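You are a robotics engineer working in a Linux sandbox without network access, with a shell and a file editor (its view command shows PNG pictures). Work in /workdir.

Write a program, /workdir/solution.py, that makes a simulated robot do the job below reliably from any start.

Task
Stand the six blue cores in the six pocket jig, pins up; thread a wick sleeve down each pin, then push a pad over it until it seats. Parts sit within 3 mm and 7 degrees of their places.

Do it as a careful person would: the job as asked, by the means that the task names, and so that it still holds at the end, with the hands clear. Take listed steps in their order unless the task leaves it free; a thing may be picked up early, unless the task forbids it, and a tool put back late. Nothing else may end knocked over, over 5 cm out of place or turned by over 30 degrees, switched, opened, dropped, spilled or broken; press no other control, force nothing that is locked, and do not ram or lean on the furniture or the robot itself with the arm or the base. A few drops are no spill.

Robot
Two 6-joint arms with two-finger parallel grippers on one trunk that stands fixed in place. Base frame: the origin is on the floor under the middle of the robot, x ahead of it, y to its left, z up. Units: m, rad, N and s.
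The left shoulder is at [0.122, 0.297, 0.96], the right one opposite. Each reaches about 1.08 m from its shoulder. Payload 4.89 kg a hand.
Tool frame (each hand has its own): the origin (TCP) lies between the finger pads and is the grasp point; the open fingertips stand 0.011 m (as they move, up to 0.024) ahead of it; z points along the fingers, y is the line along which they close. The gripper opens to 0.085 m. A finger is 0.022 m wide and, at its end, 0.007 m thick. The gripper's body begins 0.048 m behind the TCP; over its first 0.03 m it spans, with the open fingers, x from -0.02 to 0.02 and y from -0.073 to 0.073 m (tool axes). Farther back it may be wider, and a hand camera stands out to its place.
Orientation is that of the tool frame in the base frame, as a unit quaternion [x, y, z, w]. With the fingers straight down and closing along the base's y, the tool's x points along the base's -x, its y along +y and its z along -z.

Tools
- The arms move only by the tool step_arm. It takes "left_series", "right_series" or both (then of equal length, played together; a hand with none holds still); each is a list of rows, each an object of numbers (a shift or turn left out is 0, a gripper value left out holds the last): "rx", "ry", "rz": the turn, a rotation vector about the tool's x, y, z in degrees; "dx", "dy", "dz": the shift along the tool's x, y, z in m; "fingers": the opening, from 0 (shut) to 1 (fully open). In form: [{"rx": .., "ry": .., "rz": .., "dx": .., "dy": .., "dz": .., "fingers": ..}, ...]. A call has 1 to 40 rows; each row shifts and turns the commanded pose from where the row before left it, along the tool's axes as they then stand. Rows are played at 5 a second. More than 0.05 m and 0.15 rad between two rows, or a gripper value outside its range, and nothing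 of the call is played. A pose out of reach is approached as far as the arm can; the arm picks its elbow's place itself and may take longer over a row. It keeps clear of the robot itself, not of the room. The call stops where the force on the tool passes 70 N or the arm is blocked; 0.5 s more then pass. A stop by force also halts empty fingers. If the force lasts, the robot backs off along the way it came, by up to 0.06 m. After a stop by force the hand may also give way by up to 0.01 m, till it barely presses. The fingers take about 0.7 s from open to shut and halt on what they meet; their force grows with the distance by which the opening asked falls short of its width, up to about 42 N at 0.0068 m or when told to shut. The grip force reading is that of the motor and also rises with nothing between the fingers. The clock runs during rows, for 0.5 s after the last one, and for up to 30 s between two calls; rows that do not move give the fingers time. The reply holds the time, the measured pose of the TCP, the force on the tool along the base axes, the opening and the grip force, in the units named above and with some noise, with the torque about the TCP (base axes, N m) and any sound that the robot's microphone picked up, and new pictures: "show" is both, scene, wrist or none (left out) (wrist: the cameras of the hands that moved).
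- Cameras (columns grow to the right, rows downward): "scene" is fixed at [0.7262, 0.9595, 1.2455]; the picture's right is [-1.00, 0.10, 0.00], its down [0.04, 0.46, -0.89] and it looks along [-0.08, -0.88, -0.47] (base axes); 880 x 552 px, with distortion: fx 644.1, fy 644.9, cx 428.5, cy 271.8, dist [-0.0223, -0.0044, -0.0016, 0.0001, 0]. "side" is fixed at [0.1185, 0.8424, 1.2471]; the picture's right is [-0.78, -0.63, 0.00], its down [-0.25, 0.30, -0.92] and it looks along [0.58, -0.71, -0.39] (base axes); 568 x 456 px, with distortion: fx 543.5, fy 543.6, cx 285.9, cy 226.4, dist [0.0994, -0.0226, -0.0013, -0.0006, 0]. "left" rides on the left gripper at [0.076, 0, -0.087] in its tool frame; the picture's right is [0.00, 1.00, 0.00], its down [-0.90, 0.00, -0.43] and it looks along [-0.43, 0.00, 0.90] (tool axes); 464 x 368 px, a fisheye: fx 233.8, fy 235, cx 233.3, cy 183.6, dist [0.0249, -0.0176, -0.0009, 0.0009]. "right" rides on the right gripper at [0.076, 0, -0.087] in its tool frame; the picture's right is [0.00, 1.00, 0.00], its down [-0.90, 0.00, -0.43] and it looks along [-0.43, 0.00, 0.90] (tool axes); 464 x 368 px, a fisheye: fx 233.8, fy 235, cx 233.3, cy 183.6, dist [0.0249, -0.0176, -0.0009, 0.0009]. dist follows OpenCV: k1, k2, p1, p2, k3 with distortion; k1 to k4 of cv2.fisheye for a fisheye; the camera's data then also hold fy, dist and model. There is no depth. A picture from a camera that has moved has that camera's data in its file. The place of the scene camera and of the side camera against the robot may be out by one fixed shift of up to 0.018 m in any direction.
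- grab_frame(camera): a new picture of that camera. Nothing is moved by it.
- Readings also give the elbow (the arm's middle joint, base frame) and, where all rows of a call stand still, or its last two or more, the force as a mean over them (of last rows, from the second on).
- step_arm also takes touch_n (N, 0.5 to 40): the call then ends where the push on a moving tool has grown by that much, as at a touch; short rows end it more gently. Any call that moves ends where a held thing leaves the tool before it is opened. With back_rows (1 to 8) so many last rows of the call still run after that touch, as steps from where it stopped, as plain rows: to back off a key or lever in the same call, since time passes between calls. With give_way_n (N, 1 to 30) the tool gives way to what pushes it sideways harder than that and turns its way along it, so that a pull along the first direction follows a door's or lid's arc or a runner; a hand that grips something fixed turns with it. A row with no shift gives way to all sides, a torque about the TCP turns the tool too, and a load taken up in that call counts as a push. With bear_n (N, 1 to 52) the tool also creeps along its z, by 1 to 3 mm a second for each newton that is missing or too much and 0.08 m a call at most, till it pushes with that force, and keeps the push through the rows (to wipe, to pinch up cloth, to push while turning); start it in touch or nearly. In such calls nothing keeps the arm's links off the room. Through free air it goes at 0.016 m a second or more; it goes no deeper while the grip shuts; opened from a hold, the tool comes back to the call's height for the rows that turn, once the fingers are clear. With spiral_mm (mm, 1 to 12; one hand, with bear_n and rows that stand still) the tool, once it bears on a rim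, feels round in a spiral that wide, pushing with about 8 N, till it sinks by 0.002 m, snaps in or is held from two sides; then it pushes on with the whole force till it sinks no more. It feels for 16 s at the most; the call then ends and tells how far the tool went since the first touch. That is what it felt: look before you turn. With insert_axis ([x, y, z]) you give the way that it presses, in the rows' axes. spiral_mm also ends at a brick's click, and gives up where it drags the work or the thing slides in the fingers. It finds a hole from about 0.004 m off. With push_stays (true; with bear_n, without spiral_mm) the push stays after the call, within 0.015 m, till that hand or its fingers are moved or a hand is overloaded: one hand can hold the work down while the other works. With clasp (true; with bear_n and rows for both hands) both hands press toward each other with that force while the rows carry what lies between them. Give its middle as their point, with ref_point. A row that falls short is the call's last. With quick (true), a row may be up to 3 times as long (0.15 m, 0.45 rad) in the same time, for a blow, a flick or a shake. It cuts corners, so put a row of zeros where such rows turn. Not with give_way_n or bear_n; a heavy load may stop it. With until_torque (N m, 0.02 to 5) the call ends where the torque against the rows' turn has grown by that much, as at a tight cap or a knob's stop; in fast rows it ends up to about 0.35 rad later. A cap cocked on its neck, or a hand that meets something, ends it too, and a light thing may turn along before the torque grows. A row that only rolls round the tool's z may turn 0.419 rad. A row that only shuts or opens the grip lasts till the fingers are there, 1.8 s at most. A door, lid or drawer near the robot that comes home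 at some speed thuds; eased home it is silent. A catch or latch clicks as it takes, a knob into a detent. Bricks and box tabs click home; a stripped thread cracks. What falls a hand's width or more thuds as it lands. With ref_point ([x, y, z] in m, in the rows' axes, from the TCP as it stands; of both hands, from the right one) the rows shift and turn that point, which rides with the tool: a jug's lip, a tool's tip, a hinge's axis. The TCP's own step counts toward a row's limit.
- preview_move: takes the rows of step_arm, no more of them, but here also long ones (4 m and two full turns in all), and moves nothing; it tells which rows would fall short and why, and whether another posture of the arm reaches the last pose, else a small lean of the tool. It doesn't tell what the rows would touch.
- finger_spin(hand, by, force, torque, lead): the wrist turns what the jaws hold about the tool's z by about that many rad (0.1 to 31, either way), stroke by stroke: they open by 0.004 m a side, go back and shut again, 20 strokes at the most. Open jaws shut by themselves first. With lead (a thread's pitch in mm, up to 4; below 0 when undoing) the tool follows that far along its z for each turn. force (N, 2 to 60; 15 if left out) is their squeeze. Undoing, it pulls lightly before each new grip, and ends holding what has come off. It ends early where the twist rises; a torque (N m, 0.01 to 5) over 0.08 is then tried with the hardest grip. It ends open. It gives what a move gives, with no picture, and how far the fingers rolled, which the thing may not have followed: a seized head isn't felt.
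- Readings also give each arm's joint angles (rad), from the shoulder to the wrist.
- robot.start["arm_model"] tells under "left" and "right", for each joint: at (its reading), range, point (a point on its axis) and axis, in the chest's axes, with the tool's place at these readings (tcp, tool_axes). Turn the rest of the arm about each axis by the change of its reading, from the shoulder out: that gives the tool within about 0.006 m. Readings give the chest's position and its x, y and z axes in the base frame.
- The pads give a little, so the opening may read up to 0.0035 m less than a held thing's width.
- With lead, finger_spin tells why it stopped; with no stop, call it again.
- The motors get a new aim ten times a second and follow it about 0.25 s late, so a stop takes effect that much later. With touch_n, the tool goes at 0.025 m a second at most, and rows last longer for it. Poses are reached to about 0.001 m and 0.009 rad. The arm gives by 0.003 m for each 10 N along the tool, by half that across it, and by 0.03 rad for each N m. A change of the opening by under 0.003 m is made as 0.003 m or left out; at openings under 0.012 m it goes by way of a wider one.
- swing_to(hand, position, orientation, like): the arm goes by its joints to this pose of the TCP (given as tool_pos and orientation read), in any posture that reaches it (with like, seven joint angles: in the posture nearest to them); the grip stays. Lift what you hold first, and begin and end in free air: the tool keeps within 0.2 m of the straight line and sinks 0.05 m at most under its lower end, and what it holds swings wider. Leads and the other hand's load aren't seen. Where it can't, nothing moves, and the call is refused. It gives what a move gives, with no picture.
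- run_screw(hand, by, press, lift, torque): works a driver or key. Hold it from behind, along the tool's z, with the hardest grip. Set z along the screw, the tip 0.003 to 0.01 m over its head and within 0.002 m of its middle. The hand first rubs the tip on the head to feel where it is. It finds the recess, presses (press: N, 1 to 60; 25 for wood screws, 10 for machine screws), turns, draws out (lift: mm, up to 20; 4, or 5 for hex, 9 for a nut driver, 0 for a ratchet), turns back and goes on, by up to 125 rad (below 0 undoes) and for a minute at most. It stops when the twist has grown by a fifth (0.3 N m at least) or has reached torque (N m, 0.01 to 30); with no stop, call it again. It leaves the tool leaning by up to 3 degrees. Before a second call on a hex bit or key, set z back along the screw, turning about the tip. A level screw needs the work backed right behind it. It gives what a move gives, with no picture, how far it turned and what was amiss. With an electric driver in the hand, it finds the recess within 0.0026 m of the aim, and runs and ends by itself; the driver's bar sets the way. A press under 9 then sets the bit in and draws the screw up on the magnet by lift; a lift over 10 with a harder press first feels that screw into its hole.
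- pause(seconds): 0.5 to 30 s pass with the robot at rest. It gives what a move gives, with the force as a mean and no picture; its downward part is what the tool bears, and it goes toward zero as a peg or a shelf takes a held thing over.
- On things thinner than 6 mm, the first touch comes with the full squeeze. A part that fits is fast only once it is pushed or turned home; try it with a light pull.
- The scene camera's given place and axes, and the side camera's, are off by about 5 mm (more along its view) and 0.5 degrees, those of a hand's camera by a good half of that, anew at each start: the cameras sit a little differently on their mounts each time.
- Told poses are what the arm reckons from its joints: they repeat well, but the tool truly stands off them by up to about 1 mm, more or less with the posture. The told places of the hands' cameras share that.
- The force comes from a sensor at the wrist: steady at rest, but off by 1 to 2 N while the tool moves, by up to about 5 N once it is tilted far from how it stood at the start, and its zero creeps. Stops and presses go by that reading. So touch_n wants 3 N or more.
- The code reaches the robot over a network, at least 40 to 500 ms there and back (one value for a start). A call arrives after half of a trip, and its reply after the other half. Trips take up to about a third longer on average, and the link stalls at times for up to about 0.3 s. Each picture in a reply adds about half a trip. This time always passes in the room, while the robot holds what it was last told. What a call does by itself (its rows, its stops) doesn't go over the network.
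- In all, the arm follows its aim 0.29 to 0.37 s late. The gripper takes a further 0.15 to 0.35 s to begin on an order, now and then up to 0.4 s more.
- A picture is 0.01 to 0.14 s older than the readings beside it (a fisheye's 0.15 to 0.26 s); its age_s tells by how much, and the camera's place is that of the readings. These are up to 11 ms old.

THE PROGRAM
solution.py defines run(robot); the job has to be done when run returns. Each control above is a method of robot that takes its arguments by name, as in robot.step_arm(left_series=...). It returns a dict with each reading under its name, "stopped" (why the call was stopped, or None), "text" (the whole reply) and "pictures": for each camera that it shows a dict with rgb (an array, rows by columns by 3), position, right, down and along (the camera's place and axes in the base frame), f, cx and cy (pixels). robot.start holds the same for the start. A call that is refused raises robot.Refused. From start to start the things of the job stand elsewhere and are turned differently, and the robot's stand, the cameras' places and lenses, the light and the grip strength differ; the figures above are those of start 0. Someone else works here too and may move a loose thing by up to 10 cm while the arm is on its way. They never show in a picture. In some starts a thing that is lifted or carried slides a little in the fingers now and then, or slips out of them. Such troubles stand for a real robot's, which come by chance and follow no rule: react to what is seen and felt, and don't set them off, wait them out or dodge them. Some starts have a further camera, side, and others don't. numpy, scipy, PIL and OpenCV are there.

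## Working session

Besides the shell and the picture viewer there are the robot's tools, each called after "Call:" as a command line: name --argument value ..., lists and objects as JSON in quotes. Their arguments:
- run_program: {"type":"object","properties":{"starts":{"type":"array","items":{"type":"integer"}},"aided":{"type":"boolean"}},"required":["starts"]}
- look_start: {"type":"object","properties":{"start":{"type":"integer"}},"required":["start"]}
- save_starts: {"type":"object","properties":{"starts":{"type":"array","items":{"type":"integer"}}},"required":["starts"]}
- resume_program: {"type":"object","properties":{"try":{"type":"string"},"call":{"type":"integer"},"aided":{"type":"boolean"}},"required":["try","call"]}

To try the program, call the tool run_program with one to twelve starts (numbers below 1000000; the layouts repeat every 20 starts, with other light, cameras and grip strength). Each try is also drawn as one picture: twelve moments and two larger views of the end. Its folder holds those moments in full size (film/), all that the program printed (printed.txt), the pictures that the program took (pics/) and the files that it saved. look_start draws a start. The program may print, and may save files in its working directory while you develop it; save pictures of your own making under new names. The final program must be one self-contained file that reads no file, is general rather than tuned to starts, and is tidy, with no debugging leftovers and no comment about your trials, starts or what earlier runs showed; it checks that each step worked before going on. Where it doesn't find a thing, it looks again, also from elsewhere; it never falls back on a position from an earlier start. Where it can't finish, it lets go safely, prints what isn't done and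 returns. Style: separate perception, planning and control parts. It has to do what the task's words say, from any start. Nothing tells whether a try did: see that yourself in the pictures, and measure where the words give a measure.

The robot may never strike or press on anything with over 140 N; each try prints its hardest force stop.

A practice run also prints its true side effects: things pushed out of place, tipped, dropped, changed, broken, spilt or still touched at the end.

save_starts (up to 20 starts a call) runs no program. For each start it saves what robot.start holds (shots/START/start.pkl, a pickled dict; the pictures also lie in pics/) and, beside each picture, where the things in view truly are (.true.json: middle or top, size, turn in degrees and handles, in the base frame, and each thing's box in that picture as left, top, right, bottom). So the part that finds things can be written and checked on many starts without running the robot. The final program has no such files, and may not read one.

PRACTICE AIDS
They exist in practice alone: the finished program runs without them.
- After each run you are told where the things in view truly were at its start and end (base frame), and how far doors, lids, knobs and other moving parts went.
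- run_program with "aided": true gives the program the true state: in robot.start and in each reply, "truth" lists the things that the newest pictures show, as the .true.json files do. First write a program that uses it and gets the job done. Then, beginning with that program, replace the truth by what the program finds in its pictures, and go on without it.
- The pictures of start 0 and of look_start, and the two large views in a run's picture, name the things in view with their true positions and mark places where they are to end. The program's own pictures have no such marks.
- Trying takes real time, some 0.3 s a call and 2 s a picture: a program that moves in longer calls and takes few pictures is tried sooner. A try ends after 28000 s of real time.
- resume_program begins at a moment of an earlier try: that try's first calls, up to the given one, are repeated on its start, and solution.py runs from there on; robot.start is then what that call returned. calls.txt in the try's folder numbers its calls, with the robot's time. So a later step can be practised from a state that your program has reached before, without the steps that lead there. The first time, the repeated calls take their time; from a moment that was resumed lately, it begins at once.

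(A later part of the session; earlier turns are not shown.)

```bash
cd /workdir/dev; python3 final.py /tmp/final.py; sed -n 1,560p /tmp/final.py
```

```text
defined once only: []
lines 2106 long 0 120
"""Stand six cores in the pocket jig, thread a sleeve on each pin, seat a pad over it.

The file has four parts: perception (cameras and what is measured with them), planning
(kinematics, clearances, grasps and paths), control (guarded motion) and the job itself.
Lengths are in metres, poses are 4 x 4 matrices in the robot's base frame.
"""
import copy
import itertools
from contextlib import suppress
from dataclasses import dataclass, field, replace

import cv2
import numpy as np
from scipy.optimize import least_squares
from scipy.spatial import cKDTree
from scipy.spatial.transform import Rotation

MM = 0.001
X, Y, Z = np.eye(3)
HANDS = ("left", "right")


def unit(v):
    return v / np.linalg.norm(v, axis=-1, keepdims=True)


def turn(vector):
    """Rotation matrix of a rotation vector."""
    return cv2.Rodrigues(np.asarray(vector, float))[0]


def turn_vector(rotation):
    return Rotation.from_matrix(rotation).as_rotvec()


def make_pose(position, rotation=np.eye(3)):
    pose = np.eye(4)
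    pose[:3, :3], pose[:3, 3] = rotation, position
    return pose


def inverse(pose):
    return make_pose(-pose[:3, :3].T @ pose[:3, 3], pose[:3, :3].T)


def apply(pose, points):
    return np.asarray(points, float) @ pose[:3, :3].T + pose[:3, 3]


def shifted(pose, shift):
    return make_pose(pose[:3, 3] + shift, pose[:3, :3])


def signed_angle(a, b, axis):
    """Angle about the axis that takes direction a to direction b."""
    cross = (a[1] * b[2] - a[2] * b[1], a[2] * b[0] - a[0] * b[2], a[0] * b[1] - a[1] * b[0])
    return np.arctan2(axis @ cross, a @ b - (a @ axis) * (b @ axis))


def tool_pose(position, yaw=0.0, tilt=0.0):
    """Fingers down and the camera towards the robot, then tilted and yawed (degrees)."""
    down = np.diag([-1.0, 1.0, -1.0])
    return make_pose(position, turn(Z * np.radians(yaw)) @ down @ turn(Y * np.radians(tilt)))


HALF_TURN = make_pose(0, turn(Z * np.pi))


# --------------------------------------------------------------------------------------
# Parts and fixtures. A part's frame has its origin at the foot, x along its width and
# z along its pin or bore. The jig's frame lies amid the pockets' rims, with x along the
# row and y towards the robot. The sample's core has the same axes as the jig.
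# --------------------------------------------------------------------------------------

class Prism:
    """A convex solid along z, given in mm: a rectangle with corners rounded to this radius."""

    def __init__(self, width, thickness, low, high, radius=0.0, x=0.0, y=0.0):
        self.rounded = radius > 0
        self.low = np.array([x - width / 2, y - thickness / 2, low]) * MM
        self.high = np.array([x + width / 2, y + thickness / 2, high]) * MM
        count = 24 if self.rounded else 4
        angles = (np.arange(count) + 0.5) * 2 * np.pi / count
        circle = np.column_stack([np.cos(angles), np.sin(angles), np.zeros(count)])
        inner = np.sign(circle) * [width / 2 - radius, thickness / 2 - radius, 0]
        self.corners = (inner + radius * circle + [x, y, 0]) * MM
        self.sides = np.roll(self.corners, -1, axis=0) - self.corners
        self.normals = np.vstack([unit(np.cross(self.sides, Z)), -Z, Z])
        self.levels = np.append((self.normals[:-2] * self.corners).sum(axis=1), [-low * MM, high * MM])

    def edges(self, eye):
        """Start and run of each edge that shows from the eye, the silhouette included."""
        facing = self.normals @ eye > self.levels
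        front, starts, runs = facing[:-2], [], []
        for cap, level in zip(facing[-2:], (self.low[2], self.high[2])):
            if cap or self.high[2] > self.low[2]:
                starts.append(self.corners[front | cap] + level * Z)
                runs.append(self.sides[front | cap])
        upright = (front != np.roll(front, 1)) | (front & (not self.rounded))
        starts.append(self.corners[upright] + self.low[2] * Z)
        runs.append(np.tile((self.high - self.low) * Z, (upright.sum(), 1)))
        return np.vstack(starts), np.vstack(runs)

    def shifted(self, shift):
        other = copy.copy(self)
        other.low, other.high = self.low + shift, self.high + shift
        other.corners, other.levels = self.corners + shift * (X + Y), self.levels + self.normals @ shift
        return other

    @property
    def vertices(self):
        return np.vstack([self.corners + level * Z for level in (self.low[2], self.high[2])])

    def hides(self, points, eye):
        rates = (eye - points) @ self.normals.T + 1e-12
        crossings = (self.levels - 0.2 * MM - points @ self.normals.T) / rates
        enter = np.where(rates < 0, crossings, 0).max(axis=1)
        return enter < np.where(rates > 0, crossings, 1).min(axis=1)


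@dataclass(frozen=True, eq=False)
class Kind:
    """A kind of thing: the solids that a camera sees, and the boxes that the hand keeps off."""
    name: str
    looks: tuple
    bulk: tuple
    width: float = 0.0     # between the jaws
    seat: float = 0.0      # height of its foot over the pocket's rim when it is in place

    @property
    def length(self):
        return self.bulk[-1].high[2]


CELL, FLANGE = Prism(21.6, 12.2, 2.4, 21.4, x=1.9), Prism(31.6, 18, 37.6, 40, 8)
PIN, PIN_WIDTH = Prism(2.4, 2.4, 46, 80.2, 1.2), 2.4 * MM
CORE = Kind("core", (CELL, Prism(24.2, 13.4, 21.4, 37.6, 3.4, x=0.8), FLANGE, Prism(3.8, 3.8, 40, 46, 1.9), PIN),
            (Prism(28, 13, 0, 37), Prism(32, 18, 37, 40), Prism(2.4, 2.4, 40, 80)), 28 * MM, -20 * MM)
SLEEVE = Kind("sleeve", (Prism(5.8, 5.8, 0, 22, 2.9), Prism(3.4, 3.4, 22, 22, 1.7)),
              (Prism(6, 6, 0, 22),), 6 * MM, 26 * MM)
PAD = Kind("pad", (Prism(31.5, 17.6, 0, 30, 7.9), Prism(6.4, 6.4, 0, 0, 3.2), Prism(6.4, 6.4, 30, 30, 3.2)),
           (Prism(32, 18, 0, 30),), 32 * MM, 20 * MM)
LAYERS = (CORE, SLEEVE, PAD)
SQUEEZED_PAD = (Prism(30, 17.6, 0, 30, 7.7), *PAD.looks[1:])
LIT_PAD_TOP = (Prism(32.7, 18.8, 30, 30, 8.5),)       # a bright face shows a little larger than it is
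RACKED_SLEEVE = (Prism(5.8, 5.8, 7, 22, 2.9), SLEEVE.looks[1])
RACK_HOLES = [np.array([(index - 2.5) * 34, 0, 5]) * MM for index in range(6)]
RACK = Kind("rack", (Prism(204, 40, 12, 12),), (Prism(204, 40, 0, 12),))
TRAY = Kind("tray", (Prism(202.5, 182, 12, 12, 10),),
            (Prism(205, 185, 0, 4), *(Prism(205, 4, 0, 14, y=y) for y in (-90.5, 90.5)),
             *(Prism(4, 185, 0, 14, x=x) for x in (-100.5, 100.5))))
POCKET = Kind("pocket", (Prism(41.5, 28, 0, 0), Prism(32, 18, 0, 0)), (Prism(41.5, 28, -26, 0),))

# The grey strip on the camera's side of an open finger, and its middle in the tool frame, less half the opening.
FINGER_STRIP, FINGER_STRIP_AT = Prism(5.2, 34.3, 0, 0), np.array([10.96, 4.25, -9.37]) * MM

# In the base frame: the robot's trunk, and what is assumed of the bench until the jig is found.
TRUNK = ((-0.15, -0.40, 0.0), (0.13, 0.40, 1.05))
UNSEEN_BENCH = ((0.40, -1.0, 0.0), (1.5, 1.0, 0.86))
BENCH_GUESS = 0.76
WORKSPACE = ((0.40, -0.55), (1.15, 0.68))

POCKETS, POCKET_PITCH, POCKET_HEIGHT = 6, 48 * MM, 26 * MM
POCKET_BLOCK = np.array([41.5, 28.0]) * MM
POCKET_HOLE = np.array([28.0, 14.0]) * MM

# What stands on the bench, as ranges along the jig's x and y, and the height over the bench.
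BENCH_TOP = ((-1.5, 0.44), (-1.0, 0.21))
SURVEYED = ((-0.66, 0.46), (-0.24, 0.235))
LOOSE_LAYER = 0.024
FURNITURE = {
    "jig plate": ((-0.166, 0.166), (-0.031, 0.031), 0.006),
    "drawer cabinet": ((-0.05, 0.37), (-0.50, -0.20), 0.22),
    "reject bin": ((-0.24, -0.08), (-0.28, -0.064), 0.09),
    "control box": ((-0.63, -0.268), (-0.30, -0.048), 0.078),
    "emergency stop": ((-0.57, -0.50), (-0.13, -0.06), 0.105),
    "knobs and display": ((-0.63, -0.268), (-0.30, -0.15), 0.17),
    "sample stand": ((-0.297, -0.231), (-0.026, 0.016), 0.028),
    "sample": ((-0.281, -0.247), (-0.015, 0.005), 0.083),
    "sample's pin": ((-0.267, -0.261), (-0.008, -0.002), 0.093),
    "next station": ((-1.5, -0.65), (-0.30, -0.04), 0.13),
}


@dataclass(eq=False)
class Part:
    kind: Kind
    pose: np.ndarray
    inspected: bool = False

    @property
    def middle(self):
        return apply(self.pose, Z * self.kind.length / 2)

    @property
    def upright(self):
        return abs(self.pose[2, 2]) > 0.7

    @property
    def boxes(self):
        return [(self.pose, box.low, box.high) for box in self.kind.bulk]

    def distance(self, point):
        local = apply(inverse(self.pose), point)
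        return min(np.linalg.norm(local - np.clip(local, box.low, box.high)) for box in self.kind.bulk)


# ======================================================================================
# Perception
# ======================================================================================

FAINT_EDGE = 12.0      # grey levels a pixel at which an edge counts half
EDGE_SCATTER = 1.5     # pixels, allowing for errors that neighbouring edge points share


class View:
    """One picture of a hand camera, with the hand's pose and opening at that moment."""

    def __init__(self, picture, mount, opening):
        axes = np.array([picture["right"], picture["down"], picture["along"]]).T
        self.told = make_pose(picture["position"], Rotation.from_matrix(axes).as_matrix())
        self.mount, self.opening = mount, opening
        self.tool = self.told @ inverse(mount.nominal)
        self.rgb = np.asarray(picture["rgb"], np.float32)
        self.focal = np.array([picture["f"], picture["fy"]])
        self.middle = np.array([picture["cx"], picture["cy"]])
        self.distortion = np.array(picture["dist"])
        self._clear, self._tensors = None, {}

    @property
    def pose(self):
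        return self.told @ self.mount.correction

    @property
    def eye(self):
        return self.pose[:3, 3]

    def project(self, points, pose=None):
        pose = self.pose if pose is None else pose
        local = (np.asarray(points, float) - pose[:3, 3]) @ pose[:3, :3]
        radius = np.hypot(local[..., 0], local[..., 1]) + 1e-12
        angle = np.minimum(np.arctan2(radius, local[..., 2]), 1.5)
        scale = angle * np.polyval([*self.distortion[::-1], 1.0], angle ** 2) / radius
        return local[..., :2] * scale[..., None] * self.focal + self.middle

    def at(self, pixels, image=None):
        """Interpolated values of the picture, or of a map of the same size."""
        image = self.rgb if image is None else image
        pixels = np.asarray(pixels, np.float32)
        sheet = pixels.reshape(-1, pixels.shape[-2] if pixels.ndim > 1 else 1, 2)
        values = cv2.remap(image, sheet[..., 0], sheet[..., 1], cv2.INTER_LINEAR)
        return values.reshape(pixels.shape[:-1] + image.shape[2:])

    def sample(self, points, image=None):
        return self.at(self.project(points), image)

    def contrast(self, pixels, normals, blur):
        """Change of colour along the normals, less half of that across them."""
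        if blur not in self._tensors:
            smooth = cv2.GaussianBlur(self.rgb, (0, 0), blur)
            down, across = np.gradient(smooth, axis=(0, 1))
            self._tensors[blur] = np.dstack([(a * b).sum(axis=-1) for a, b in
                                             ((across, across), (across, down), (down, down))])
        xx, xy, yy = np.moveaxis(self.at(pixels, self._tensors[blur]), -1, 0)
        along = xx * normals[..., 0] ** 2 + 2 * xy * normals[..., 0] * normals[..., 1] + yy * normals[..., 1] ** 2
        return np.maximum(np.sqrt(np.abs(along)) - 0.5 * np.sqrt(np.abs(xx + yy - along)), 0)

    @property
    def clear(self):
        """1 where the picture shows the room, 0 on the lens's rim and on the hand itself."""
        if self._clear is None:
            rows, columns = np.indices(self.rgb.shape[:2])
            radius = np.hypot(*((np.dstack([columns, rows]) - self.middle) / self.focal).T).T
            clear = (radius < 0.97).astype(np.uint8)
            clear[:2], clear[-2:], clear[:, :2], clear[:, -2:] = 0, 0, 0, 0
            hand = np.zeros_like(clear)
            for low, high in hand_boxes(self.opening)[:-HOUSING_BOXES]:
                outline = self.project(apply(self.tool, box_points(low, high, 0.02)))
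                cv2.fillConvexPoly(hand, cv2.convexHull(np.rint(outline).astype(np.int32)), 1)
            grown = 3 if self.mount.calibrated else 21
            clear[cv2.dilate(hand, np.ones((grown, grown), np.uint8)) > 0] = 0
            self._clear = clear.astype(np.float32)
        return self._clear

    def shows(self, points):
        return self.sample(points, self.clear) > 0.99

    def behind(self, load):
        """The same view, less what a part in the hand hides."""
        view = copy.copy(self)
        view._clear = self.clear.copy()
        for solid in load.kind.bulk:
            rim = self.project(apply(self.tool @ load.pose, solid.vertices))
            cv2.fillConvexPoly(view._clear, cv2.convexHull(np.rint(rim).astype(np.int32)), 0)
        view._clear = cv2.erode(view._clear, np.ones((3, 3), np.uint8))
        return view

    def with_hand(self):
        """The same view, with the hand itself counted as visible."""
        view = copy.copy(self)
        view._clear = np.ones_like(self.clear)
        return view


@dataclass
class Mount:
    """Where a camera sits on its hand: as told, and the correction found by calibration."""
    nominal: np.ndarray
    correction: np.ndarray = field(default_factory=lambda: np.eye(4))
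    calibrated: bool = False


def grid(origin, across, down, half_across, half_down, step):
    """Points of a plane patch, as rows along 'down' and columns along 'across'."""
    a, b = (step * np.arange(-round(h / step), round(h / step) + 1) for h in (half_across, half_down))
    return origin + a[None, :, None] * across + b[:, None, None] * down


def outline(solids, view, pose):
    """Points on the edges of a model that the view shows and their directions, in the model's frame.

    Also gives each point's share, which is less than 1 where edges fall together in the picture.
    """
    eye = apply(inverse(pose), view.eye)
    starts, runs = (np.vstack(column) for column in zip(*(solid.edges(eye) for solid in solids)))
    spacing = 2.0 * np.linalg.norm(eye) / view.focal[0]
    lengths = np.linalg.norm(np.cross(runs, unit(eye)), axis=1) / spacing
    ends = np.cumsum(lengths)
    marks = np.arange(0.5, ends[-1])
    edge = np.searchsorted(ends, marks)
    points = starts[edge] + runs[edge] * (1 - (ends[edge] - marks) / lengths[edge])[:, None]
    seen = view.shows(apply(pose, points))
    for solid in solids:
        seen &= ~solid.hides(points, eye)
    pixels = view.project(apply(pose, points[seen]))
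    crowd = cKDTree(pixels).query_ball_point(pixels, 1.7, return_length=True)
    return points[seen], unit(runs[edge][seen]), 1 / np.maximum(crowd, 1)


def in_picture(view, points, directions):
    """Pixels of points on edges, and the edges' normals in the picture."""
    pixels = view.project(points)
    return pixels, unit(view.project(points + 0.1 * MM * directions) - pixels)[..., ::-1] * [1, -1]


def edge_scores(solids, views, poses, blur):
    """How well the model's edges lie on edges of the pictures at each of some poses of like attitude."""
    poses = np.asarray(poses)
    total, count = np.zeros(len(poses)), 1
    for view in views:
        points, directions, shares = outline(solids, view, poses[len(poses) // 2])
        if len(points):
            turned = poses[:, :3, :3].transpose(0, 2, 1)
            pixels, normals = in_picture(view, points @ turned + poses[:, None, :3, 3], directions @ turned)
            contrast = view.contrast(pixels, normals, blur)
            total += contrast / (contrast + FAINT_EDGE) @ shares
            count += shares.sum()
    return total / count


def nearest_edges(view, pixels, normals, reach):
    """For each pixel, how far along its normal the likeliest edge lies, and how distinct it is."""
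    steps = np.arange(-6, 7) * min(reach / 3, 1.0)
    profile = view.contrast(pixels[:, None] + steps[:, None] * normals[:, None], normals[:, None], 0.6)
    before, here, after = profile[:, :-2], profile[:, 1:-1], profile[:, 2:]
    strength = here / (here + FAINT_EDGE) * (here >= before) * (here > after)
    fraction = 0.5 * (before - after) / np.minimum(before - 2 * here + after, -1e-9)
    offsets = steps[1:-1] + (steps[1] - steps[0]) * fraction
    best = (strength * np.exp(-0.5 * (offsets / reach) ** 2)).argmax(axis=1)[:, None]
    offsets, strength = (np.take_along_axis(values, best, 1)[:, 0] for values in (offsets, strength))
    return np.where(strength > 0, offsets, 0), strength


def refine(solids, views, pose, freedom):
    """Fit a model's pose to the edges in the pictures; returns it and the share of edges found.

    Each row of 'freedom' is a motion (shift, then turn about the base's origin) as large as is plausible.
    """
    amounts, fitted, support = np.zeros(len(freedom)), pose, 0.0
    for reach in (3.0, 3.0, 2.0, 1.5, 1.2, 1.2):
        rows = []
        for view in views:
            points, directions, shares = outline(solids, view, fitted)
            if len(points):
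                points = apply(fitted, points)
                pixels, normals = in_picture(view, points, directions @ fitted[:3, :3].T)
                moves = freedom[:, None, :3] + np.cross(freedom[:, None, 3:], points)
                slopes = ((view.project(points + 0.01 * moves) - pixels) * normals).sum(axis=-1).T / 0.01
                rows.append(np.column_stack([slopes, *nearest_edges(view, pixels, normals, reach), shares]))
        if not rows:
            return pose, 0.0
        rows = np.vstack(rows)
        slopes, (offsets, strength, shares) = rows[:, :-3], rows[:, -3:].T
        step = np.zeros(len(freedom))
        for _ in range(3):
            weights = shares * strength / (1 + ((offsets - slopes @ step) / (0.5 * reach)) ** 2) / EDGE_SCATTER ** 2
            normal = slopes.T * weights
            step = np.linalg.solve(normal @ slopes + np.eye(len(step)), normal @ offsets - amounts)
        amounts += step
        fitted = moved(fitted, step @ freedom)
        support = np.average(strength * np.exp(-0.5 * ((offsets - slopes @ step) / 0.8) ** 2), weights=shares)
    return fitted, support


def moved(pose, motion):
    """The pose after a small motion (shift, then turn about the base's origin)."""
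    position = pose[:3, 3]
    return make_pose(position + motion[:3] + np.cross(motion[3:], position), turn(motion[3:]) @ pose[:3, :3])


def motions(pivot, shifts=(), turns=()):
    """Rows of freedom for a fit: these shifts, and these turns about the pivot."""
    return np.array([[*shift, 0, 0, 0] for shift in shifts] + [[*np.cross(pivot, swing), *swing] for swing in turns])


def best_shift(solids, views, pose, shifts, blur=1.0):
    """The pose, shifted by that one of the shifts at which the model's edges fit best."""
    poses = np.tile(pose, (len(shifts), 1, 1))
    poses[:, :3, 3] += shifts
    scores = edge_scores(solids, views, poses, blur)
    return poses[scores.argmax()], scores.max()


def square(half, step):
    """Level shifts on a grid."""
    return grid(0, X, Y, half, half, step).reshape(-1, 3)


def orange_map(rgb):
    red, green, blue = np.moveaxis(rgb, -1, 0)
    hue = (green - blue) / np.maximum(red - blue, 1)
    return red * ((red - blue > 0.17 * red + 8) & (hue > 0.2) & (hue < 0.74))


def pocket_offsets():
    return (np.arange(POCKETS) - (POCKETS - 1) / 2) * POCKET_PITCH


def jig_pose(middle, angle):
    """The jig's frame: amid the pockets' rims, x along the row, y towards the robot."""
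    return make_pose(middle, turn(Z * angle))


def find_jig(view):
    """Rough pose of the jig from one picture, by matching its row of orange rims."""
    step = 1.5 * MM
    low, high = np.array(WORKSPACE)
    middle = np.array([*(low + high) / 2, BENCH_GUESS + POCKET_HEIGHT])
    points = grid(middle, X, Y, *(high - low) / 2, step)
    image = view.sample(points, orange_map(view.rgb) * view.clear)
    patch = grid(0, X, Y, 0.19, 0.19, step)
    best = (0.0, None)
    for angle in np.radians(np.arange(0, 180, 2.5)):
        local = patch @ turn(Z * angle)
        along = np.abs(local[..., 0] % POCKET_PITCH - POCKET_PITCH / 2)
        within = lambda size: (along < size[0] / 2) & (np.abs(local[..., 1]) < size[1] / 2)
        row = np.abs(local[..., 0]) < POCKETS * POCKET_PITCH / 2
        template = (row * (within(POCKET_BLOCK) - 2.0 * within(POCKET_HOLE))).astype(np.float32)
        score = cv2.filter2D(image, -1, template, borderType=cv2.BORDER_CONSTANT)
        score /= np.maximum(template, 0).sum()
        if score.max() > best[0]:
            best = (score.max(), jig_pose(points.reshape(-1, 3)[score.argmax()], angle))
    return best[1] if best[0] > 60 else None


def measure_pockets(view, jig, search):
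    """Pixels of the middles of those pockets' rims that the view shows well, by pocket number."""
    row = [Prism(*(solid.high - solid.low)[:2] / MM, 0, 0, x=offset / MM)
           for offset in pocket_offsets() for solid in POCKET.looks]
    jig, _ = best_shift(row, [view], jig, square(search, MM))
    pixels = {}
    for index, offset in enumerate(pocket_offsets()):
        pocket = jig @ make_pose(offset * X)
        corners = apply(pocket, 1.1 * POCKET.looks[0].corners)
        if unit(view.eye - pocket[:3, 3])[2] > 0.5 and view.shows(corners).all():
            pocket, _ = best_shift(POCKET.looks, [view], pocket, square(search / 4, MM / 2))
            pocket, support = refine(POCKET.looks, [view], pocket, motions(0, (5 * MM * X, 5 * MM * Y)))
            if support > 0.3:
                pixels[index] = view.project(pocket[:3, 3])
    return pixels


def measure_fingers(view):
    """Middles of the open fingers' grey strips, as pairs of base-frame point and pixel."""
    pairs, view = [], view.with_hand()
    for side in (-1, 1):
        middle = (FINGER_STRIP_AT + view.opening / 2 * Y) * [1, side, 1]
        strip = view.tool @ make_pose(middle, np.column_stack([Y, Z, X]))
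        found, _ = best_shift([FINGER_STRIP], [view], strip, square(4 * MM, MM / 2) @ strip[:3, :3].T)
        found, support = refine([FINGER_STRIP], [view], found, motions(0, 5 * MM * strip[:3, :2].T))
        if support > 0.4:
            pairs.append((strip[:3, 3], view.project(found[:3, 3])))
    return pairs


def calibrate(views, jig):
    """Fit the camera's mount and the jig's pose to the pockets and fingers in pictures of one hand.

    Each picture of the jig may be off by a small shift of its own, as the arm is. Sets the mount's
    correction and returns the jig's pose, or None if too little of it shows.
    """
    mount = views[0].mount
    spread = np.array([3 * MM, 3 * MM, 8 * MM, 0.004, 0.004, 0.004] + [0.35 * MM] * (3 * len(views)))
    state = np.array([*jig[:3, 3], np.arctan2(jig[1, 0], jig[0, 0]), *np.zeros(len(spread))])

    def errors(x):
        correction = make_pose(x[4:7], turn(x[7:10]))
        middles = apply(jig_pose(x[:3], x[3]), np.outer(pocket_offsets(), X))
        misses = [view.project(point, view.told @ correction) - pixel
                  for view, rims, strips, shift in zip(views, pockets, fingers, x[10:].reshape(-1, 3))
                  for point, pixel in [(middles[index] + shift, pixel) for index, pixel in rims.items()] + strips]
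        return np.concatenate([np.ravel(misses) / 0.2, x[4:] / spread, [(x[2] - jig[2, 3]) / 0.02]])

    for search, rough in ((16 * MM, True), (4 * MM, False)):
        pockets = [measure_pockets(view, jig_pose(state[:3], state[3]), search) for view in views]
        fingers = [[] if rough else measure_fingers(view) for view in views]
        if sum(map(len, pockets)) < 6:
            return None
        state = least_squares(errors, state, loss="soft_l1", f_scale=1.5, x_scale=0.001).x
        mount.correction = make_pose(state[4:7], turn(state[7:10]))
    mount.calibrated = True
    return jig_pose(state[:3], state[3])


def greenness(rgb):
    return rgb[..., 1] - rgb[..., 0]


def paleness(rgb):
    red, green, blue = np.moveaxis(rgb, -1, 0)
    neutral = (blue > 0.75 * red) & (blue < 1.25 * green) & (green > 110)
    return np.clip((red / np.maximum(green, 1) - 0.85) / 0.09, 0, 1) * neutral


def thinness(rgb):
    """High on small pale things in a map of the bench; long bright edges along its rows are left out."""
    ridges = cv2.morphologyEx(rgb[..., 0], cv2.MORPH_TOPHAT, np.ones((7, 7)))
    ridges = cv2.morphologyEx(ridges, cv2.MORPH_TOPHAT, np.ones((1, 23)))
    return np.minimum(ridges / 80, 1) * (rgb[..., 0] > 0.8 * rgb.max(axis=-1))


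def blueness(rgb):
    return np.float32((rgb[..., 2] > 1.15 * rgb[..., 1] + 8) & (rgb[..., 2] > rgb[..., 0] + 35))


# How a part shows from above: its colour, the size of that patch, the colour's least share, the spacing.
SIGNATURES = {CORE: (blueness, 15 * MM, 0.3, 20 * MM), SLEEVE: (thinness, 4 * MM, 0.3, 14 * MM),
              PAD: (paleness, 21 * MM, 0.55, 27 * MM)}
# Pitch and roll, in degrees, of a part that rests on a floor, and of one that leans on something.
FLAT_ATTITUDES = {CORE: [(86, 0), (86, 180), (86, 90), (86, -90), (0, 0)],
                  SLEEVE: [(90, 0), (0, 0)], PAD: [(90, 0), (0, 0)]}
LEANING_ATTITUDES = {CORE: [*itertools.product((73, 87, 101), range(0, 360, 30)),
                            *itertools.product((28, 43, 58, 116), range(0, 360, 90))],
                     SLEEVE: [(65, 0), (115, 0), (40, 0), (140, 0)],
                     PAD: [(75, 0), (105, 0), (90, 20), (90, -20), (90, 45), (90, -45), (90, 90), (55, 0), (125, 0)]}
FAINT_FIT, CLEAR_FIT = 0.3, 0.38      # shares of a model's edges that suggest a part, and that show it


class Overhead:
    """The bench from above, pieced together from pictures at one height; 'screens' are boxes that hide it."""
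```

```bash
cd /workdir; cp -r src old/src_025; cd dev; python3 final.py /workdir/solution.py; cd ..; python3 -c "import solution; print(solution.run)"; md5sum solution.py; sed -n 560,1120p solution.py
```

```text
defined once only: []
lines 2106 long 0 120
<function run at 0x7fd2b36cede0>
385dac7ed2de89e6f11267b1bd408c12  solution.py
    """The bench from above, pieced together from pictures at one height; 'screens' are boxes that hide it."""

    def __init__(self, views, jig, screens, height, step=1.5 * MM):
        (x0, x1), (y0, y1) = SURVEYED
        self.step, self.bench = step, jig[2, 3] - POCKET_HEIGHT
        self.frame = jig @ make_pose([(x0 + x1) / 2, (y0 + y1) / 2, height - POCKET_HEIGHT])
        self.points = apply(self.frame, grid(0, X, Y, (x1 - x0) / 2, (y1 - y0) / 2, step))
        self.on_bench = (apply(inverse(jig), self.points)[..., :2] < np.array(BENCH_TOP)[:, 1] - 6 * MM).all(axis=-1)
        self.layers = []
        for view in views:
            pixels = view.project(self.points)
            steepness = unit(view.eye - self.points)[..., 2]
            weight = np.float32(view.at(pixels, view.clear) * steepness * (steepness > 0.55))
            eye = apply(inverse(self.frame), view.eye)
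            for frame, low, high in screens:
                corners = apply(inverse(self.frame) @ frame, list(itertools.product(*zip(low, high))))
                corners[:, 2] = np.clip(corners[:, 2], -height, 0.9 * eye[2])
                shadow = eye + (corners - eye) * (eye[2] / (eye[2] - corners[:, 2]))[:, None]
                cells = np.rint((shadow[:, :2] + [(x1 - x0) / 2, (y1 - y0) / 2]) / step).astype(np.int32)
                cv2.fillConvexPoly(weight, cv2.convexHull(cells), 0)
            self.layers.append((view.at(pixels), weight))
        self.weight = sum(weight for _, weight in self.layers)

    def mean(self, measure, size):
        """The measure, averaged over the pictures and over squares of that size; and how well each is seen."""
        window = (2 * round(size / self.step / 2) + 1,) * 2
        total = cv2.blur(sum(measure(rgb) * weight for rgb, weight in self.layers), window)
        weight = cv2.blur(self.weight, window)
        return total / np.maximum(weight, 1e-3), weight

    def spots(self, measure, size, least, apart):
        """Middles of the patches of about that size where the measure is high, the highest first."""
        share, weight = self.mean(measure, size)
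        share = cv2.GaussianBlur(share * np.minimum(weight / 0.5, 1), (0, 0), size / self.step / 3) * self.on_bench
        while share.max() > least:
            spot = self.points.reshape(-1, 3)[share.argmax()]
            share[np.linalg.norm(self.points - spot, axis=-1) < apart] = 0
            yield spot

    def find_holder(self, views, kind, sign):
        """The rack, which is greener than the bench (sign 1), or the tray, which is less so (sign -1)."""
        green, weight = self.mean(greenness, 0)
        image = sign * (green - np.median(green[weight > 0.3])) * (weight > 0.3)
        half = kind.bulk[0].high[:2]
        patch = grid(0, X, Y, 0.16, 0.16, 2 * self.step)
        best = (8.0, None)
        for angle in np.radians(np.arange(0, 180, 3)):
            beyond = (np.abs(patch @ turn(Z * angle))[..., :2] - half).max(axis=-1)
            inside, around = (beyond < 0) & (beyond > -0.02), (beyond > 0) & (beyond < 0.012)
            template = np.float32(inside / inside.sum() - around / around.sum())
            score = cv2.filter2D(np.float32(image[::2, ::2]), -1, template, borderType=cv2.BORDER_CONSTANT)
            if score.max() > best[0]:
                middle = self.points[::2, ::2].reshape(-1, 3)[score.argmax()]
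                best = (score.max(), make_pose([*middle[:2], self.bench], self.frame[:3, :3] @ turn(Z * angle)))
        if best[1] is None:
            return None
        near = best_views(views, best[1][:3, 3])
        swings = [best[1] @ make_pose(0, turn(Z * angle)) for angle in np.radians(np.arange(-4, 4.1, 1))]
        pose, _ = max((best_shift(kind.looks, near, pose, square(6 * MM, 1.5 * MM)) for pose in swings), key=second)
        pose, support = refine(kind.looks, near, pose, motions(pose[:3, 3], (5 * MM * X, 5 * MM * Y), [0.05 * Z]))
        return Part(kind, pose) if support > 0.2 else None


def second(pair):
    return pair[1]


def best_views(views, point, count=3):
    """The nearest views that show the surroundings of a point."""
    around = point + square(0.015, 0.015)
    showing = [view for view in views if view.shows(around).all() and unit(view.eye - point)[2] > 0.2]
    return sorted(showing, key=lambda view: np.linalg.norm(view.eye - point))[:count]


def resting_pose(kind, rotation, anchor, spot, floor):
    """A part in this attitude on a floor at that height, with its anchor point over the spot."""
    lowest = min(0, *((solid.vertices @ rotation[2]).min() for solid in kind.looks))
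    return make_pose([*(spot - rotation @ anchor)[:2], floor - lowest], rotation)


def level_motions(part, shift, swing):
    return motions(part.middle, shift * np.eye(3)[:2], [swing * Z])


def free_motions(part, shift, swing):
    return motions(part.middle, shift * np.eye(3), swing * np.eye(3))


def anchor_of(kind):
    """The point of a part by which its colour gives it away."""
    return (CELL.low + CELL.high) / 2 if kind is CORE else kind.length / 2 * Z


def looks_white(sleeve, views):
    """Whether a sleeve's place shows white and not green: an empty hole of the rack has much the same edges."""
    colours = np.array([view.sample(apply(sleeve.pose, np.outer(np.linspace(10, 20, 6) * MM, Z))) for view in views])
    return np.median(greenness(colours) / np.maximum(colours[..., 1], 1)) < 0.33


def blue_overlap(core, views):
    """From 0 to 1, how well a core's cell covers the blue about it: its edges alone hardly tell its two sides apart."""
    shared = total = 0.0
    for view in views:
        middle = apply(core.pose, anchor_of(CORE))
        right = unit(np.cross(view.pose[:3, 1], middle - view.eye))
        patch = grid(middle, right, unit(np.cross(middle - view.eye, right)), 19 * MM, 19 * MM, MM).reshape(-1, 3)
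        eye, local = (apply(inverse(core.pose), points) for points in (view.eye, patch))
        blue, cell = blueness(view.sample(patch)) > 0, CELL.hides(2 * local - eye, eye)
        if eye[2] > CELL.high[2]:
            cell &= ~np.any([solid.hides(2 * local - eye, eye) for solid in CORE.looks[1:3]], axis=0)
        shared, total = shared + (blue & cell).sum(), total + (blue | cell).sum()
    return shared / max(total, 1)


def stands_out(sleeve, views):
    """From 0 to 1, how much brighter a sleeve's place is than what lies beside it and beyond its ends."""
    line, leads = apply(sleeve.pose, np.outer(np.linspace(0, SLEEVE.length, 7), Z)), []
    for view in views:
        sight = unit(sleeve.middle - view.eye)
        side = 5.5 * MM * unit(np.cross(sleeve.pose[:3, 2], sight))
        beyond, spread = np.cross(sight, side), np.outer([-0.3, 0, 0.3], side)
        inner = line[1:-1]
        patches = inner, inner + side, inner - side, line[0] - beyond + spread, line[-1] + beyond + spread
        inside, *around = (np.median(view.sample(patch)[..., 0]) for patch in patches)
        leads.append(inside - np.mean(sorted(around)[-2:]))
    return np.clip(np.median(leads) / 70, 0, 1)


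def resting_trials(kind, views, spot, floor, attitudes):
    """The few poses about a spot, in these attitudes (pitch and roll), that fit the pictures best."""
    if kind is CORE:
        yaws, shifts = range(0, 360, 6), square(3 * MM, 1.5 * MM)
    else:
        yaws, shifts = range(0, 180, 10), square(8 * MM, 2 * MM if kind is PAD else MM)
    trials = []
    for (pitch, roll), yaw in itertools.product(attitudes, yaws):
        if kind is not SLEEVE or pitch or not yaw:
            rotation = turn(Z * np.radians(yaw)) @ turn(X * np.radians(pitch)) @ turn(Z * np.radians(roll))
            pose = resting_pose(kind, rotation, anchor_of(kind), spot, floor)
            trials.append(best_shift(kind.looks, views, pose, shifts, 1.4))
    trials = (Part(kind, pose) for pose, _ in sorted(trials, key=second, reverse=True))
    return list(itertools.islice((trial for trial in trials if kind is not SLEEVE or looks_white(trial, views)), 4))


def colour_credit(part, views):
    """By what to multiply the share of a loose part's edges found, for how well the colours there suit it."""
    if part.kind is CORE:
        return 0.85 + 0.25 * blue_overlap(part, views)
    return stands_out(part, views) if part.kind is SLEEVE and not part.upright else 1.0


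def fit_loose(kind, views, spot, floor, close=False):
    """The likeliest pose of a loose part about a spot, and the share of its edges found there.

    It is taken to rest flat on the floor unless a clearly different pose fits clearly better.
    """
    def fitted(trials, freedom):
        fits = (refine(kind.looks, views, trial.pose, freedom(trial, 4 * MM, 0.14)) for trial in trials)
        return [(pose, support * colour_credit(Part(kind, pose), views)) for pose, support in fits]

    def like_flat(pose):
        rise = (Part(kind, pose).middle - Part(kind, flat).middle)[2]
        return abs(rise) < 3 * MM and np.abs(np.abs(pose[2, :3]) - np.abs(flat[2, :3])).max() < 0.1

    trials = resting_trials(kind, views, spot, floor, FLAT_ATTITUDES[kind])
    if not trials:
        return make_pose(spot), 0.0
    flat, support = max(fitted(trials, level_motions), key=second)
    fits = fitted([Part(kind, flat), *trials], free_motions)
    support = max([support] + [share for pose, share in fits if like_flat(pose)])
    if close and (kind is PAD or support < CLEAR_FIT + 0.03):
        fits += fitted(resting_trials(kind, views, spot, floor, LEANING_ATTITUDES[kind]), free_motions)
    free = max(fits, key=second)
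    return free if free[1] > support + 0.045 else (flat, support)


def looks_of(part):
    return RACKED_SLEEVE if part.kind is SLEEVE and part.upright else part.kind.looks


def refit(part, views, search):
    """A loose part's pose, corrected by a small level shift, and the share of its edges found."""
    pose, _ = best_shift(looks_of(part), views, part.pose, square(search, MM / 2))
    return refine(looks_of(part), views, pose, level_motions(Part(part.kind, pose), 1.5 * MM, 0.03))


def recheck(part, view):
    """A loose part's pose, corrected across the line of sight of one picture, and the share of its edges found."""
    sight = unit(part.middle - view.eye)
    right = unit(np.cross(view.pose[:3, 1], sight))
    down = np.cross(sight, right)
    shifts = grid(0, right, down, 2.5 * MM, 2.5 * MM, MM / 2).reshape(-1, 3)
    pose, _ = best_shift(looks_of(part), [view], part.pose, shifts)
    return refine(looks_of(part), [view], pose, motions(part.middle, (MM * right, MM * down), [0.03 * Z]))


def fit_closely(part, views, floor):
    """The pose of a loose part as close pictures have it, and the share of its edges found."""
    pose, support = fit_loose(part.kind, views, apply(part.pose, anchor_of(part.kind)), floor, close=True)
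    if part.kind is CORE:
        pose = max((pose, pose @ HALF_TURN), key=lambda side: blue_overlap(Part(CORE, side), views))
    elif part.kind is SLEEVE and part.upright:
        # One that stands in a hole of the rack has much the same edges as if it stood on top of it.
        to_beat = FAINT_FIT if Part(SLEEVE, pose).upright else support
        unmoved, share = refit(part, views, 4 * MM)
        if share > to_beat and looks_white(Part(SLEEVE, unmoved), views):
            return unmoved, share
    return pose, support


def find_racked(views, rack):
    """The sleeves that stand in the rack."""
    found = []
    for hole in RACK_HOLES:
        sleeve = Part(SLEEVE, rack.pose @ make_pose(hole))
        near = best_views(views, sleeve.middle)
        if near:
            sleeve.pose, support = refit(sleeve, near, 4 * MM)
            if support > FAINT_FIT and looks_white(sleeve, near):
                found.append(sleeve)
    return found


def former_spots(kind, parts, views):
    """Where parts of this kind lay before; for cores only as far as blue still shows there."""
    for part in parts:
        if part.kind is kind and (kind is not CORE or blue_overlap(part, best_views(views, part.middle)) > 0.3):
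            yield apply(part.pose, anchor_of(kind))


def find_loose(kind, sources, views, floor_under, known):
    """Parts of one kind at the spots that the sources name, the likeliest first; 'known' things are left out."""
    fits = []
    for source in sources:
        spots = (spot for spot in source if all(part.distance([*spot[:2], part.middle[2]]) > 5 * MM for part in known))
        for spot in itertools.islice(spots, 20):
            near = best_views(views, spot)
            if near:
                fits.append(fit_loose(kind, near, spot, floor_under(spot)))
    found = []
    for pose, support in sorted(fits, key=second, reverse=True):
        part = Part(kind, pose)
        new = all(other.distance(part.middle) > 2 * MM for other in [*known, *found])
        if new and (support > FAINT_FIT or kind is CORE):
            found.append(part)
    return found


def stack_looks(layers):
    """What shows of a pocket with that many parts in place, in the pocket's frame."""
    if layers == 0:
        return POCKET.looks
    shown = [(POCKET.looks[:1], 0.0), (CORE.looks[1:], CORE.seat),
             (SLEEVE.looks[:1], SLEEVE.seat), (PAD.looks[:1], PAD.seat)]
    return [solid.shifted(height * Z) for solids, height in shown[:layers + 1] for solid in solids]


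def locate_jig(view, jig, layers):
    """The jig's pose as this very picture has it, given how many parts each pocket holds."""
    solids = [solid.shifted(offset * X) for offset, count in zip(pocket_offsets(), layers)
              if count is not None for solid in stack_looks(count)]
    return refine(solids, [view], jig, motions(0, 0.8 * MM * np.eye(3)))


def locate_pin(view, pocket, layers):
    """The pocket's frame, moved onto the pin of the core that stands in it."""
    return refine(stack_looks(layers)[2:], [view], pocket, motions(pocket[:3, 3], 0.6 * MM * np.eye(3)[:2], [0.02 * Z]))


def measure_held(view, load):
    """The pose of a part in the fingers, and the share of its edges found.

    One picture does not tell depth: a part that shows well out of place is taken to have slid along the
    fingers, any other to be off across the line of sight. A pad's roll about its bore is left out.
    """
    tool, start = view.tool, view.tool @ load.pose
    looks, rolls = (SQUEEZED_PAD, (0, 7, -7, 14, -14)) if load.kind is PAD else (load.kind.looks, [0])
    across, closing, along = tool[:3, :3].T
    pivot = apply(tool, (fingertip(view.opening) - 8 * MM) * Z)
    trials = []
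    for roll in (make_pose(0, turn(Z * angle)) for angle in np.radians(rolls)):
        trials.append((roll, *best_shift(looks, [view], start @ roll, np.outer(np.arange(-4, 14, 0.5) * MM, along))))
    roll, slid, _ = max(trials, key=lambda trial: trial[-1])
    steady, support = refine(looks, [view], start @ roll, motions(pivot, 0.6 * MM * tool[:3, :3].T, [0.01 * closing]))
    sliding = motions(pivot, (2 * MM * along, 0.3 * MM * across, 0.6 * MM * closing), [0.02 * closing])
    slid, slid_support = refine(looks, [view], slid, sliding)
    slide, sight = (slid - start)[:3, 3], unit(pivot - view.eye)
    far = abs(slide @ along) > 2.2 * MM
    if slid_support > support + (0.0 if far else 0.12):
        steady, support = slid if far and slide @ along > 0 else shifted(slid, -(slide @ sight) * sight), slid_support
    return inverse(tool) @ steady @ inverse(roll), support


def fit_seated(kind, views, pocket):
    """The pose of a core or pad in a pocket, where it may stand too high or turned, and its share of edges."""
    looks, yaws = (CORE.looks[1:], (0, 180)) if kind is CORE else (PAD.looks[:1], range(0, 180, 10))
    shifts = grid(16 * MM * Z, pocket[:3, 0], 2 * Z, 2 * MM, 8.5 * MM, 0.5 * MM).reshape(-1, 3)
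    trials = [best_shift(looks, views, pocket @ make_pose(kind.seat * Z, turn(Z * np.radians(yaw))), shifts)
              for yaw in yaws]
    return max((refine(looks, views, pose, motions(pose[:3, 3], (0.7 * MM * X, 0.7 * MM * Y, 2 * MM * Z), [0.08 * Z]))
                for pose, _ in sorted(trials, key=second, reverse=True)[:3]), key=second)


def pad_yaw(view, pocket, height):
    """By how much a pad with its foot at that height is turned against its pocket, from a steep view."""
    trials = [best_shift(LIT_PAD_TOP, [view], pocket @ make_pose(height * Z, turn(Z * np.radians(yaw))),
                         square(2.5 * MM, MM / 2)) for yaw in range(0, 180, 6)]
    pose, support = max((refine(LIT_PAD_TOP, [view], pose, level_motions(Part(PAD, pose), 1.5 * MM, 0.1))
                         for pose, _ in sorted(trials, key=second, reverse=True)[:3]), key=second)
    yaw = signed_angle(pocket[:3, 0], pose[:3, 0], Z)
    return (yaw + np.pi / 2) % np.pi - np.pi / 2 if support > CLEAR_FIT else None


def sleeve_share(view, pocket):
    """Near 1 if the stem over a pocket has edges as far apart as a sleeve's, near 0 if as a bare pin's."""
    step = MM / 4
    across = unit(np.cross(Z, view.eye - pocket[:3, 3]))
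    patch = view.sample(grid(apply(pocket, 38 * MM * Z), across, Z, 6 * MM, 8 * MM, step))
    light = patch.sum(axis=-1, keepdims=True) + 30
    hues = np.dstack([patch / light, 0.1 * np.log(light)])
    edges = np.median(np.linalg.norm(np.gradient(hues, axis=1), axis=-1), axis=0)
    middles = len(edges) // 2 + np.arange(-6, 7)
    wide, narrow = (np.minimum(edges[middles - half], edges[middles + half]).max()
                    for half in (round(3.2 * MM / step), round(1.3 * MM / step)))
    return wide / max(wide + narrow, 1e-9)


# ======================================================================================
# Planning
# ======================================================================================

class Kinematics:
    """Closed-form model of one arm, in the posture that it has at the start."""

    JOINTS = [0, 1, 3, 4, 5, 6]

    def __init__(self, start, hand):
        model = start["arm_model"][hand]
        chest = make_pose(start["chest position"], np.array(start["chest axes"]).T)
        self.at = np.array(model["at"])[self.JOINTS]
        self.limits = np.array(model["range"])[self.JOINTS]
        self.points = apply(chest, np.array(model["point"])[self.JOINTS])
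        self.axes = unit(np.array(model["axis"])[self.JOINTS] @ chest[:3, :3].T)
        rotation = Rotation.from_matrix(np.array(model["tool_axes"]).T).as_matrix()
        self.tool = chest @ make_pose(model["tcp"], rotation)
        tcp, along = self.tool[:3, 3], self.tool[:3, 2]
        self.hand_length = (tcp - self.points[4]) @ along
        wrist = tcp - self.hand_length * along
        self.side_offset = (wrist - self.points[0]) @ self.axes[1]
        self.wrist_offset = (wrist - self.points[3]) @ np.cross(along, self.axes[1])
        self.links = [self._in_plane(self.points[i + 1] - self.points[i]) for i in (1, 2)]

    def _in_plane(self, v):
        return v - (v @ self.axes[1]) * self.axes[1]

    def chain(self, joints):
        """The motion of each link from its place at the start."""
        motion, motions = np.eye(4), []
        for angle, point, axis in zip(joints - self.at, self.points, self.axes):
            rotation = turn(axis * angle)
            motion = motion @ make_pose(point - rotation @ point, rotation)
            motions.append(motion)
        return motions

    def skeleton(self, joints):
        """Shoulder, elbow and the wrist's corner points."""
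        motions = self.chain(joints)
        wrist = self.tool[:3, 3] - self.hand_length * self.tool[:3, 2]
        points = [apply(motions[i], self.points[i]) for i in (1, 2, 3, 4)]
        return np.array(points + [apply(motions[4], wrist)])

    def solve(self, pose):
        """Joint angles for a tool pose, whatever their limits; None if out of reach."""
        base, normal = self.points[0], self.axes[1]
        wrist = pose[:3, 3] - self.hand_length * pose[:3, 2]
        radius = np.hypot(*(wrist - base)[:2])
        if radius < 2 * abs(self.side_offset):
            return None
        azimuth = signed_angle(np.cross(normal, Z), wrist - base, Z)
        azimuth -= np.arcsin(self.side_offset / radius)
        back = turn(-Z * azimuth)
        rotation, wrist = back @ pose[:3, :3], base + back @ (wrist - base)
        offset = unit(np.cross(rotation[:, 2], normal))
        span = self._in_plane(wrist - self.wrist_offset * offset - self.points[1])
        upper, lower = np.linalg.norm(self.links, axis=1)
        cosine = (span @ span - upper ** 2 - lower ** 2) / (2 * upper * lower)
        if abs(cosine) >= 1:
            return None
        elbow = np.arccos(cosine) - signed_angle(*self.links, normal)
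        shoulder = signed_angle(self.links[0] + turn(normal * elbow) @ self.links[1], span, normal)
        pitch = signed_angle(np.cross(self.tool[:3, 2], normal), offset, normal)
        rotation = turn(-normal * pitch) @ rotation
        lean = signed_angle(self.tool[:3, 2], rotation[:, 2], self.axes[4])
        rotation = turn(-self.axes[4] * lean) @ rotation
        roll = signed_angle(self.tool[:3, 0], rotation[:, 0], self.axes[5])
        wrist_pitch = (pitch - shoulder - elbow) * (self.axes[3] @ normal)
        joints = self.at + [azimuth * self.axes[0, 2], shoulder, elbow, wrist_pitch, lean, roll]
        middle = self.limits.mean(axis=1)
        return middle + (joints - middle + np.pi) % (2 * np.pi) - np.pi

    def reach(self, pose, reserve=1.0):
        """Joint angles for a pose that lies within the arm's limits with some reserve, else None."""
        joints = self.solve(pose)
        if joints is None:
            return None
        low = self.limits[:, 0] + reserve * np.array([0.08, 0.08, 0.3, 0.08, 0.08, 0.08])
        high = self.limits[:, 1] - reserve * 0.08
        regular = abs(np.sin(joints[4])) > 0.25 + 0.1 * reserve
        return joints if regular and (joints > low).all() and (joints < high).all() else None

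    def forward(self, joints):
        return self.chain(joints)[-1] @ self.tool


HOUSING_BOXES = 4
FINGER_WIDTH = 0.022


def fingertip(opening):
    """How far the fingertips stand ahead of the TCP."""
    return -0.028 + 0.91 * np.sqrt(0.05715 ** 2 - (opening / 2 - 0.0047) ** 2)


def hand_boxes(opening):
    """The gripper as boxes in the tool frame: fingers, links, palm, then the housings."""
    half, tip = opening / 2, fingertip(opening)
    boxes = []
    for side in (-1, 1):
        for x, inner, outer, back, front in (
                (0.011, half, half + 0.007, tip - 0.007, tip),
                (0.011, half, half + 0.0135, tip - 0.040, tip - 0.007),
                (0.014, half, half + 0.034, tip - 0.055, tip - 0.040),
                (0.019, min(half, 0.012), max(0.055, half + 0.033), -0.055, tip - 0.055),
                (0.019, 0.0, max(0.067, half + 0.030), -0.095, -0.055)):
            y = sorted((side * inner, side * outer))
            boxes.append(((-x, y[0], back), (x, y[1], front)))
    boxes.append(((-0.02, -0.025, -0.095), (0.02, 0.025, -0.048)))
    boxes.append(((-0.034, -0.034, -0.242), (0.034, 0.034, -0.097)))
    boxes.append(((-0.055, -0.017, -0.120), (-0.028, 0.017, -0.083)))
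    boxes.append(((0.062, -0.017, -0.114), (0.096, 0.017, -0.083)))
    return np.array(boxes)


def box_points(low, high, step):
    """Points on the surface of a box."""
    ticks = [np.linspace(a, b, 1 + max(1, int(np.ceil((b - a) / step)))) for a, b in zip(low, high)]
    points = np.stack(np.meshgrid(*ticks, indexing="ij"), -1).reshape(-1, 3)
    return points[((points == low) | (points == high)).any(axis=1)]


class Obstacles:
    """A set of boxes, each given as a frame with its low and high corner in that frame."""

    def __init__(self, boxes):
        self.axes = np.array([frame[:3, :3] for frame, _, _ in boxes])
        self.middles = np.array([apply(frame, np.add(low, high) / 2) for frame, low, high in boxes])
        self.halves = np.array([np.subtract(high, low) / 2 for _, low, high in boxes])

    def distances(self, points, which=slice(None)):
        """Signed distances, one row a box and one column a point."""
        beyond = np.abs((points - self.middles[which, None]) @ self.axes[which]) - self.halves[which, None]
        return np.linalg.norm(np.maximum(beyond, 0), axis=-1) + np.minimum(beyond.max(axis=-1), 0)


class Body:
    """One arm with its gripper at an opening, and the part that it carries."""

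    STEPS = [0.003, 0.004, 0.007, 0.009, 0.012] * 2 + [0.012, 0.016, 0.008, 0.008]
    MARGINS = [0.0, 0.0, 0.002, 0.003, 0.004] * 2 + [0.002, 0.007, 0.005, 0.005]
    LINK_RADII = np.array([0.06] * 6 + [0.066] * 3 + [0.055] * 2)

    def __init__(self, kinematics, opening, load=None, reserve=1.0):
        self.kinematics, self.reserve = kinematics, reserve
        self.clouds = [box_points(*box, step) for box, step in zip(hand_boxes(opening), self.STEPS)]
        if load is not None:
            self.clouds += [apply(load.pose, box_points(box.low, box.high, 0.005)) for box in load.kind.bulk]
        self.margins = np.pad(self.MARGINS, (0, len(self.clouds) - len(self.MARGINS)))
        self.middles = np.array([cloud.mean(axis=0) for cloud in self.clouds])
        self.radii = np.array([np.linalg.norm(cloud - cloud.mean(axis=0), axis=1).max() for cloud in self.clouds])

    def clearance(self, pose, obstacles, enough=0.03):
        """The least room left at this pose, up to 'enough'; -1 where the pose is out of reach."""
        joints = self.kinematics.reach(pose, self.reserve)
        if joints is None:
            return -1.0
        _, elbow, *wrist = self.kinematics.skeleton(joints)
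        links = np.vstack([np.linspace(elbow, wrist[0], 7)[:-1], wrist, np.add(wrist[:-1], wrist[1:]) / 2])
        room = min(enough, (obstacles.distances(links) - self.LINK_RADII).min())
        bounds = obstacles.distances(apply(pose, self.middles)) - self.radii - self.margins
        for index in np.argsort(bounds.min(axis=0)):
            near = np.flatnonzero(bounds[:, index] < room)
            if len(near) == 0:
                break
            room = min(room, obstacles.distances(apply(pose, self.clouds[index]), near).min() - self.margins[index])
        return room

    def passes(self, poses, obstacles, room):
        return all(self.clearance(pose, obstacles, room) >= room for pose in poses)


def pose_gap(first, last):
    """Distance and angle between two poses."""
    angle = np.linalg.norm(turn_vector(first[:3, :3].T @ last[:3, :3]))
    return np.linalg.norm(last[:3, 3] - first[:3, 3]), angle


def straight(first, last, step, turn_step=0.14):
    """Poses from the first (left out) to the last by the shortest shift and turn."""
    distance, angle = pose_gap(first, last)
    count = max(1, int(np.ceil(max(distance / step, angle / turn_step))))
    swing = turn_vector(first[:3, :3].T @ last[:3, :3])
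    return [make_pose(first[:3, 3] + share * (last - first)[:3, 3], first[:3, :3] @ turn(share * swing))
            for share in np.arange(1, count + 1) / count]


def sweep(kinematics, first, last):
    """Poses, one a row, that take the tool across free air with all joints turning evenly."""
    ends, count = [kinematics.solve(pose) for pose in (first, last)], 2
    while True:
        poses = [kinematics.forward(joints) for joints in np.linspace(*ends, count + 1)]
        excess = (np.array([pose_gap(a, b) for a, b in zip(poses, poses[1:])]) / [0.042, 0.135]).max()
        if excess <= 1:
            return poses[1:-1] + [last]
        count = max(count + 1, int(np.ceil(count * excess)))


def exits(body, pose, obstacles):
    """Poses that a straight move up, and perhaps towards the shoulder, reaches without less room; with their cost."""
    room = np.clip(body.clearance(pose, obstacles) - MM, -0.02, 0.01)
    inward = unit((body.kinematics.points[0] - pose[:3, 3]) * [1, 1, 0])
    found = []
    for rise, pull in itertools.product((0.0, 0.02, 0.045, 0.075, 0.11, 0.15, 0.2), (0.0, 0.05, 0.12)):
        end = shifted(pose, rise * Z + pull * inward)
        if body.passes(straight(pose, end, 0.012)[::-1], obstacles, room):
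            found.append((rise + 1.5 * pull, end, body.clearance(end, obstacles)))
    return found


def plan_path(body, start, goal, obstacles):
    """A low and clear way from start to goal, one pose a row: up, across and down. None if there is none."""
    pairs = sorted(itertools.product(exits(body, start, obstacles), exits(body, goal, obstacles)),
                   key=lambda pair: pair[0][0] + pair[1][0])
    for room, ((up, first, first_room), (down, last, last_room)) in itertools.product((0.011, 0.005), pairs):
        if min(first_room, last_room) < room:
            continue
        across = sweep(body.kinematics, first, last)
        halves = [make_pose((a + b)[:3, 3] / 2, a[:3, :3]) for a, b in zip([first] + across, across)]
        if body.passes(across, obstacles, room) and body.passes(halves, obstacles, room / 2):
            before = straight(start, first, 0.025) + [first] * 2 if up else []
            after = [last] * 2 + straight(last, goal, 0.025) if down else []
            return before + across + after
    return None


def look_poses(mount, target, distances, angles, lead):
    """Tool poses (yaw and tilt in degrees) that show the target by the slope 'lead' over the picture's middle."""
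    line = unit(mount.nominal[:3, 2] - lead * mount.nominal[:3, 1])
    for distance, (yaw, tilt) in itertools.product(distances, angles):
        pose = tool_pose(0, yaw, tilt)
        yield shifted(pose, target - apply(pose, mount.nominal[:3, 3] + distance * line))
```

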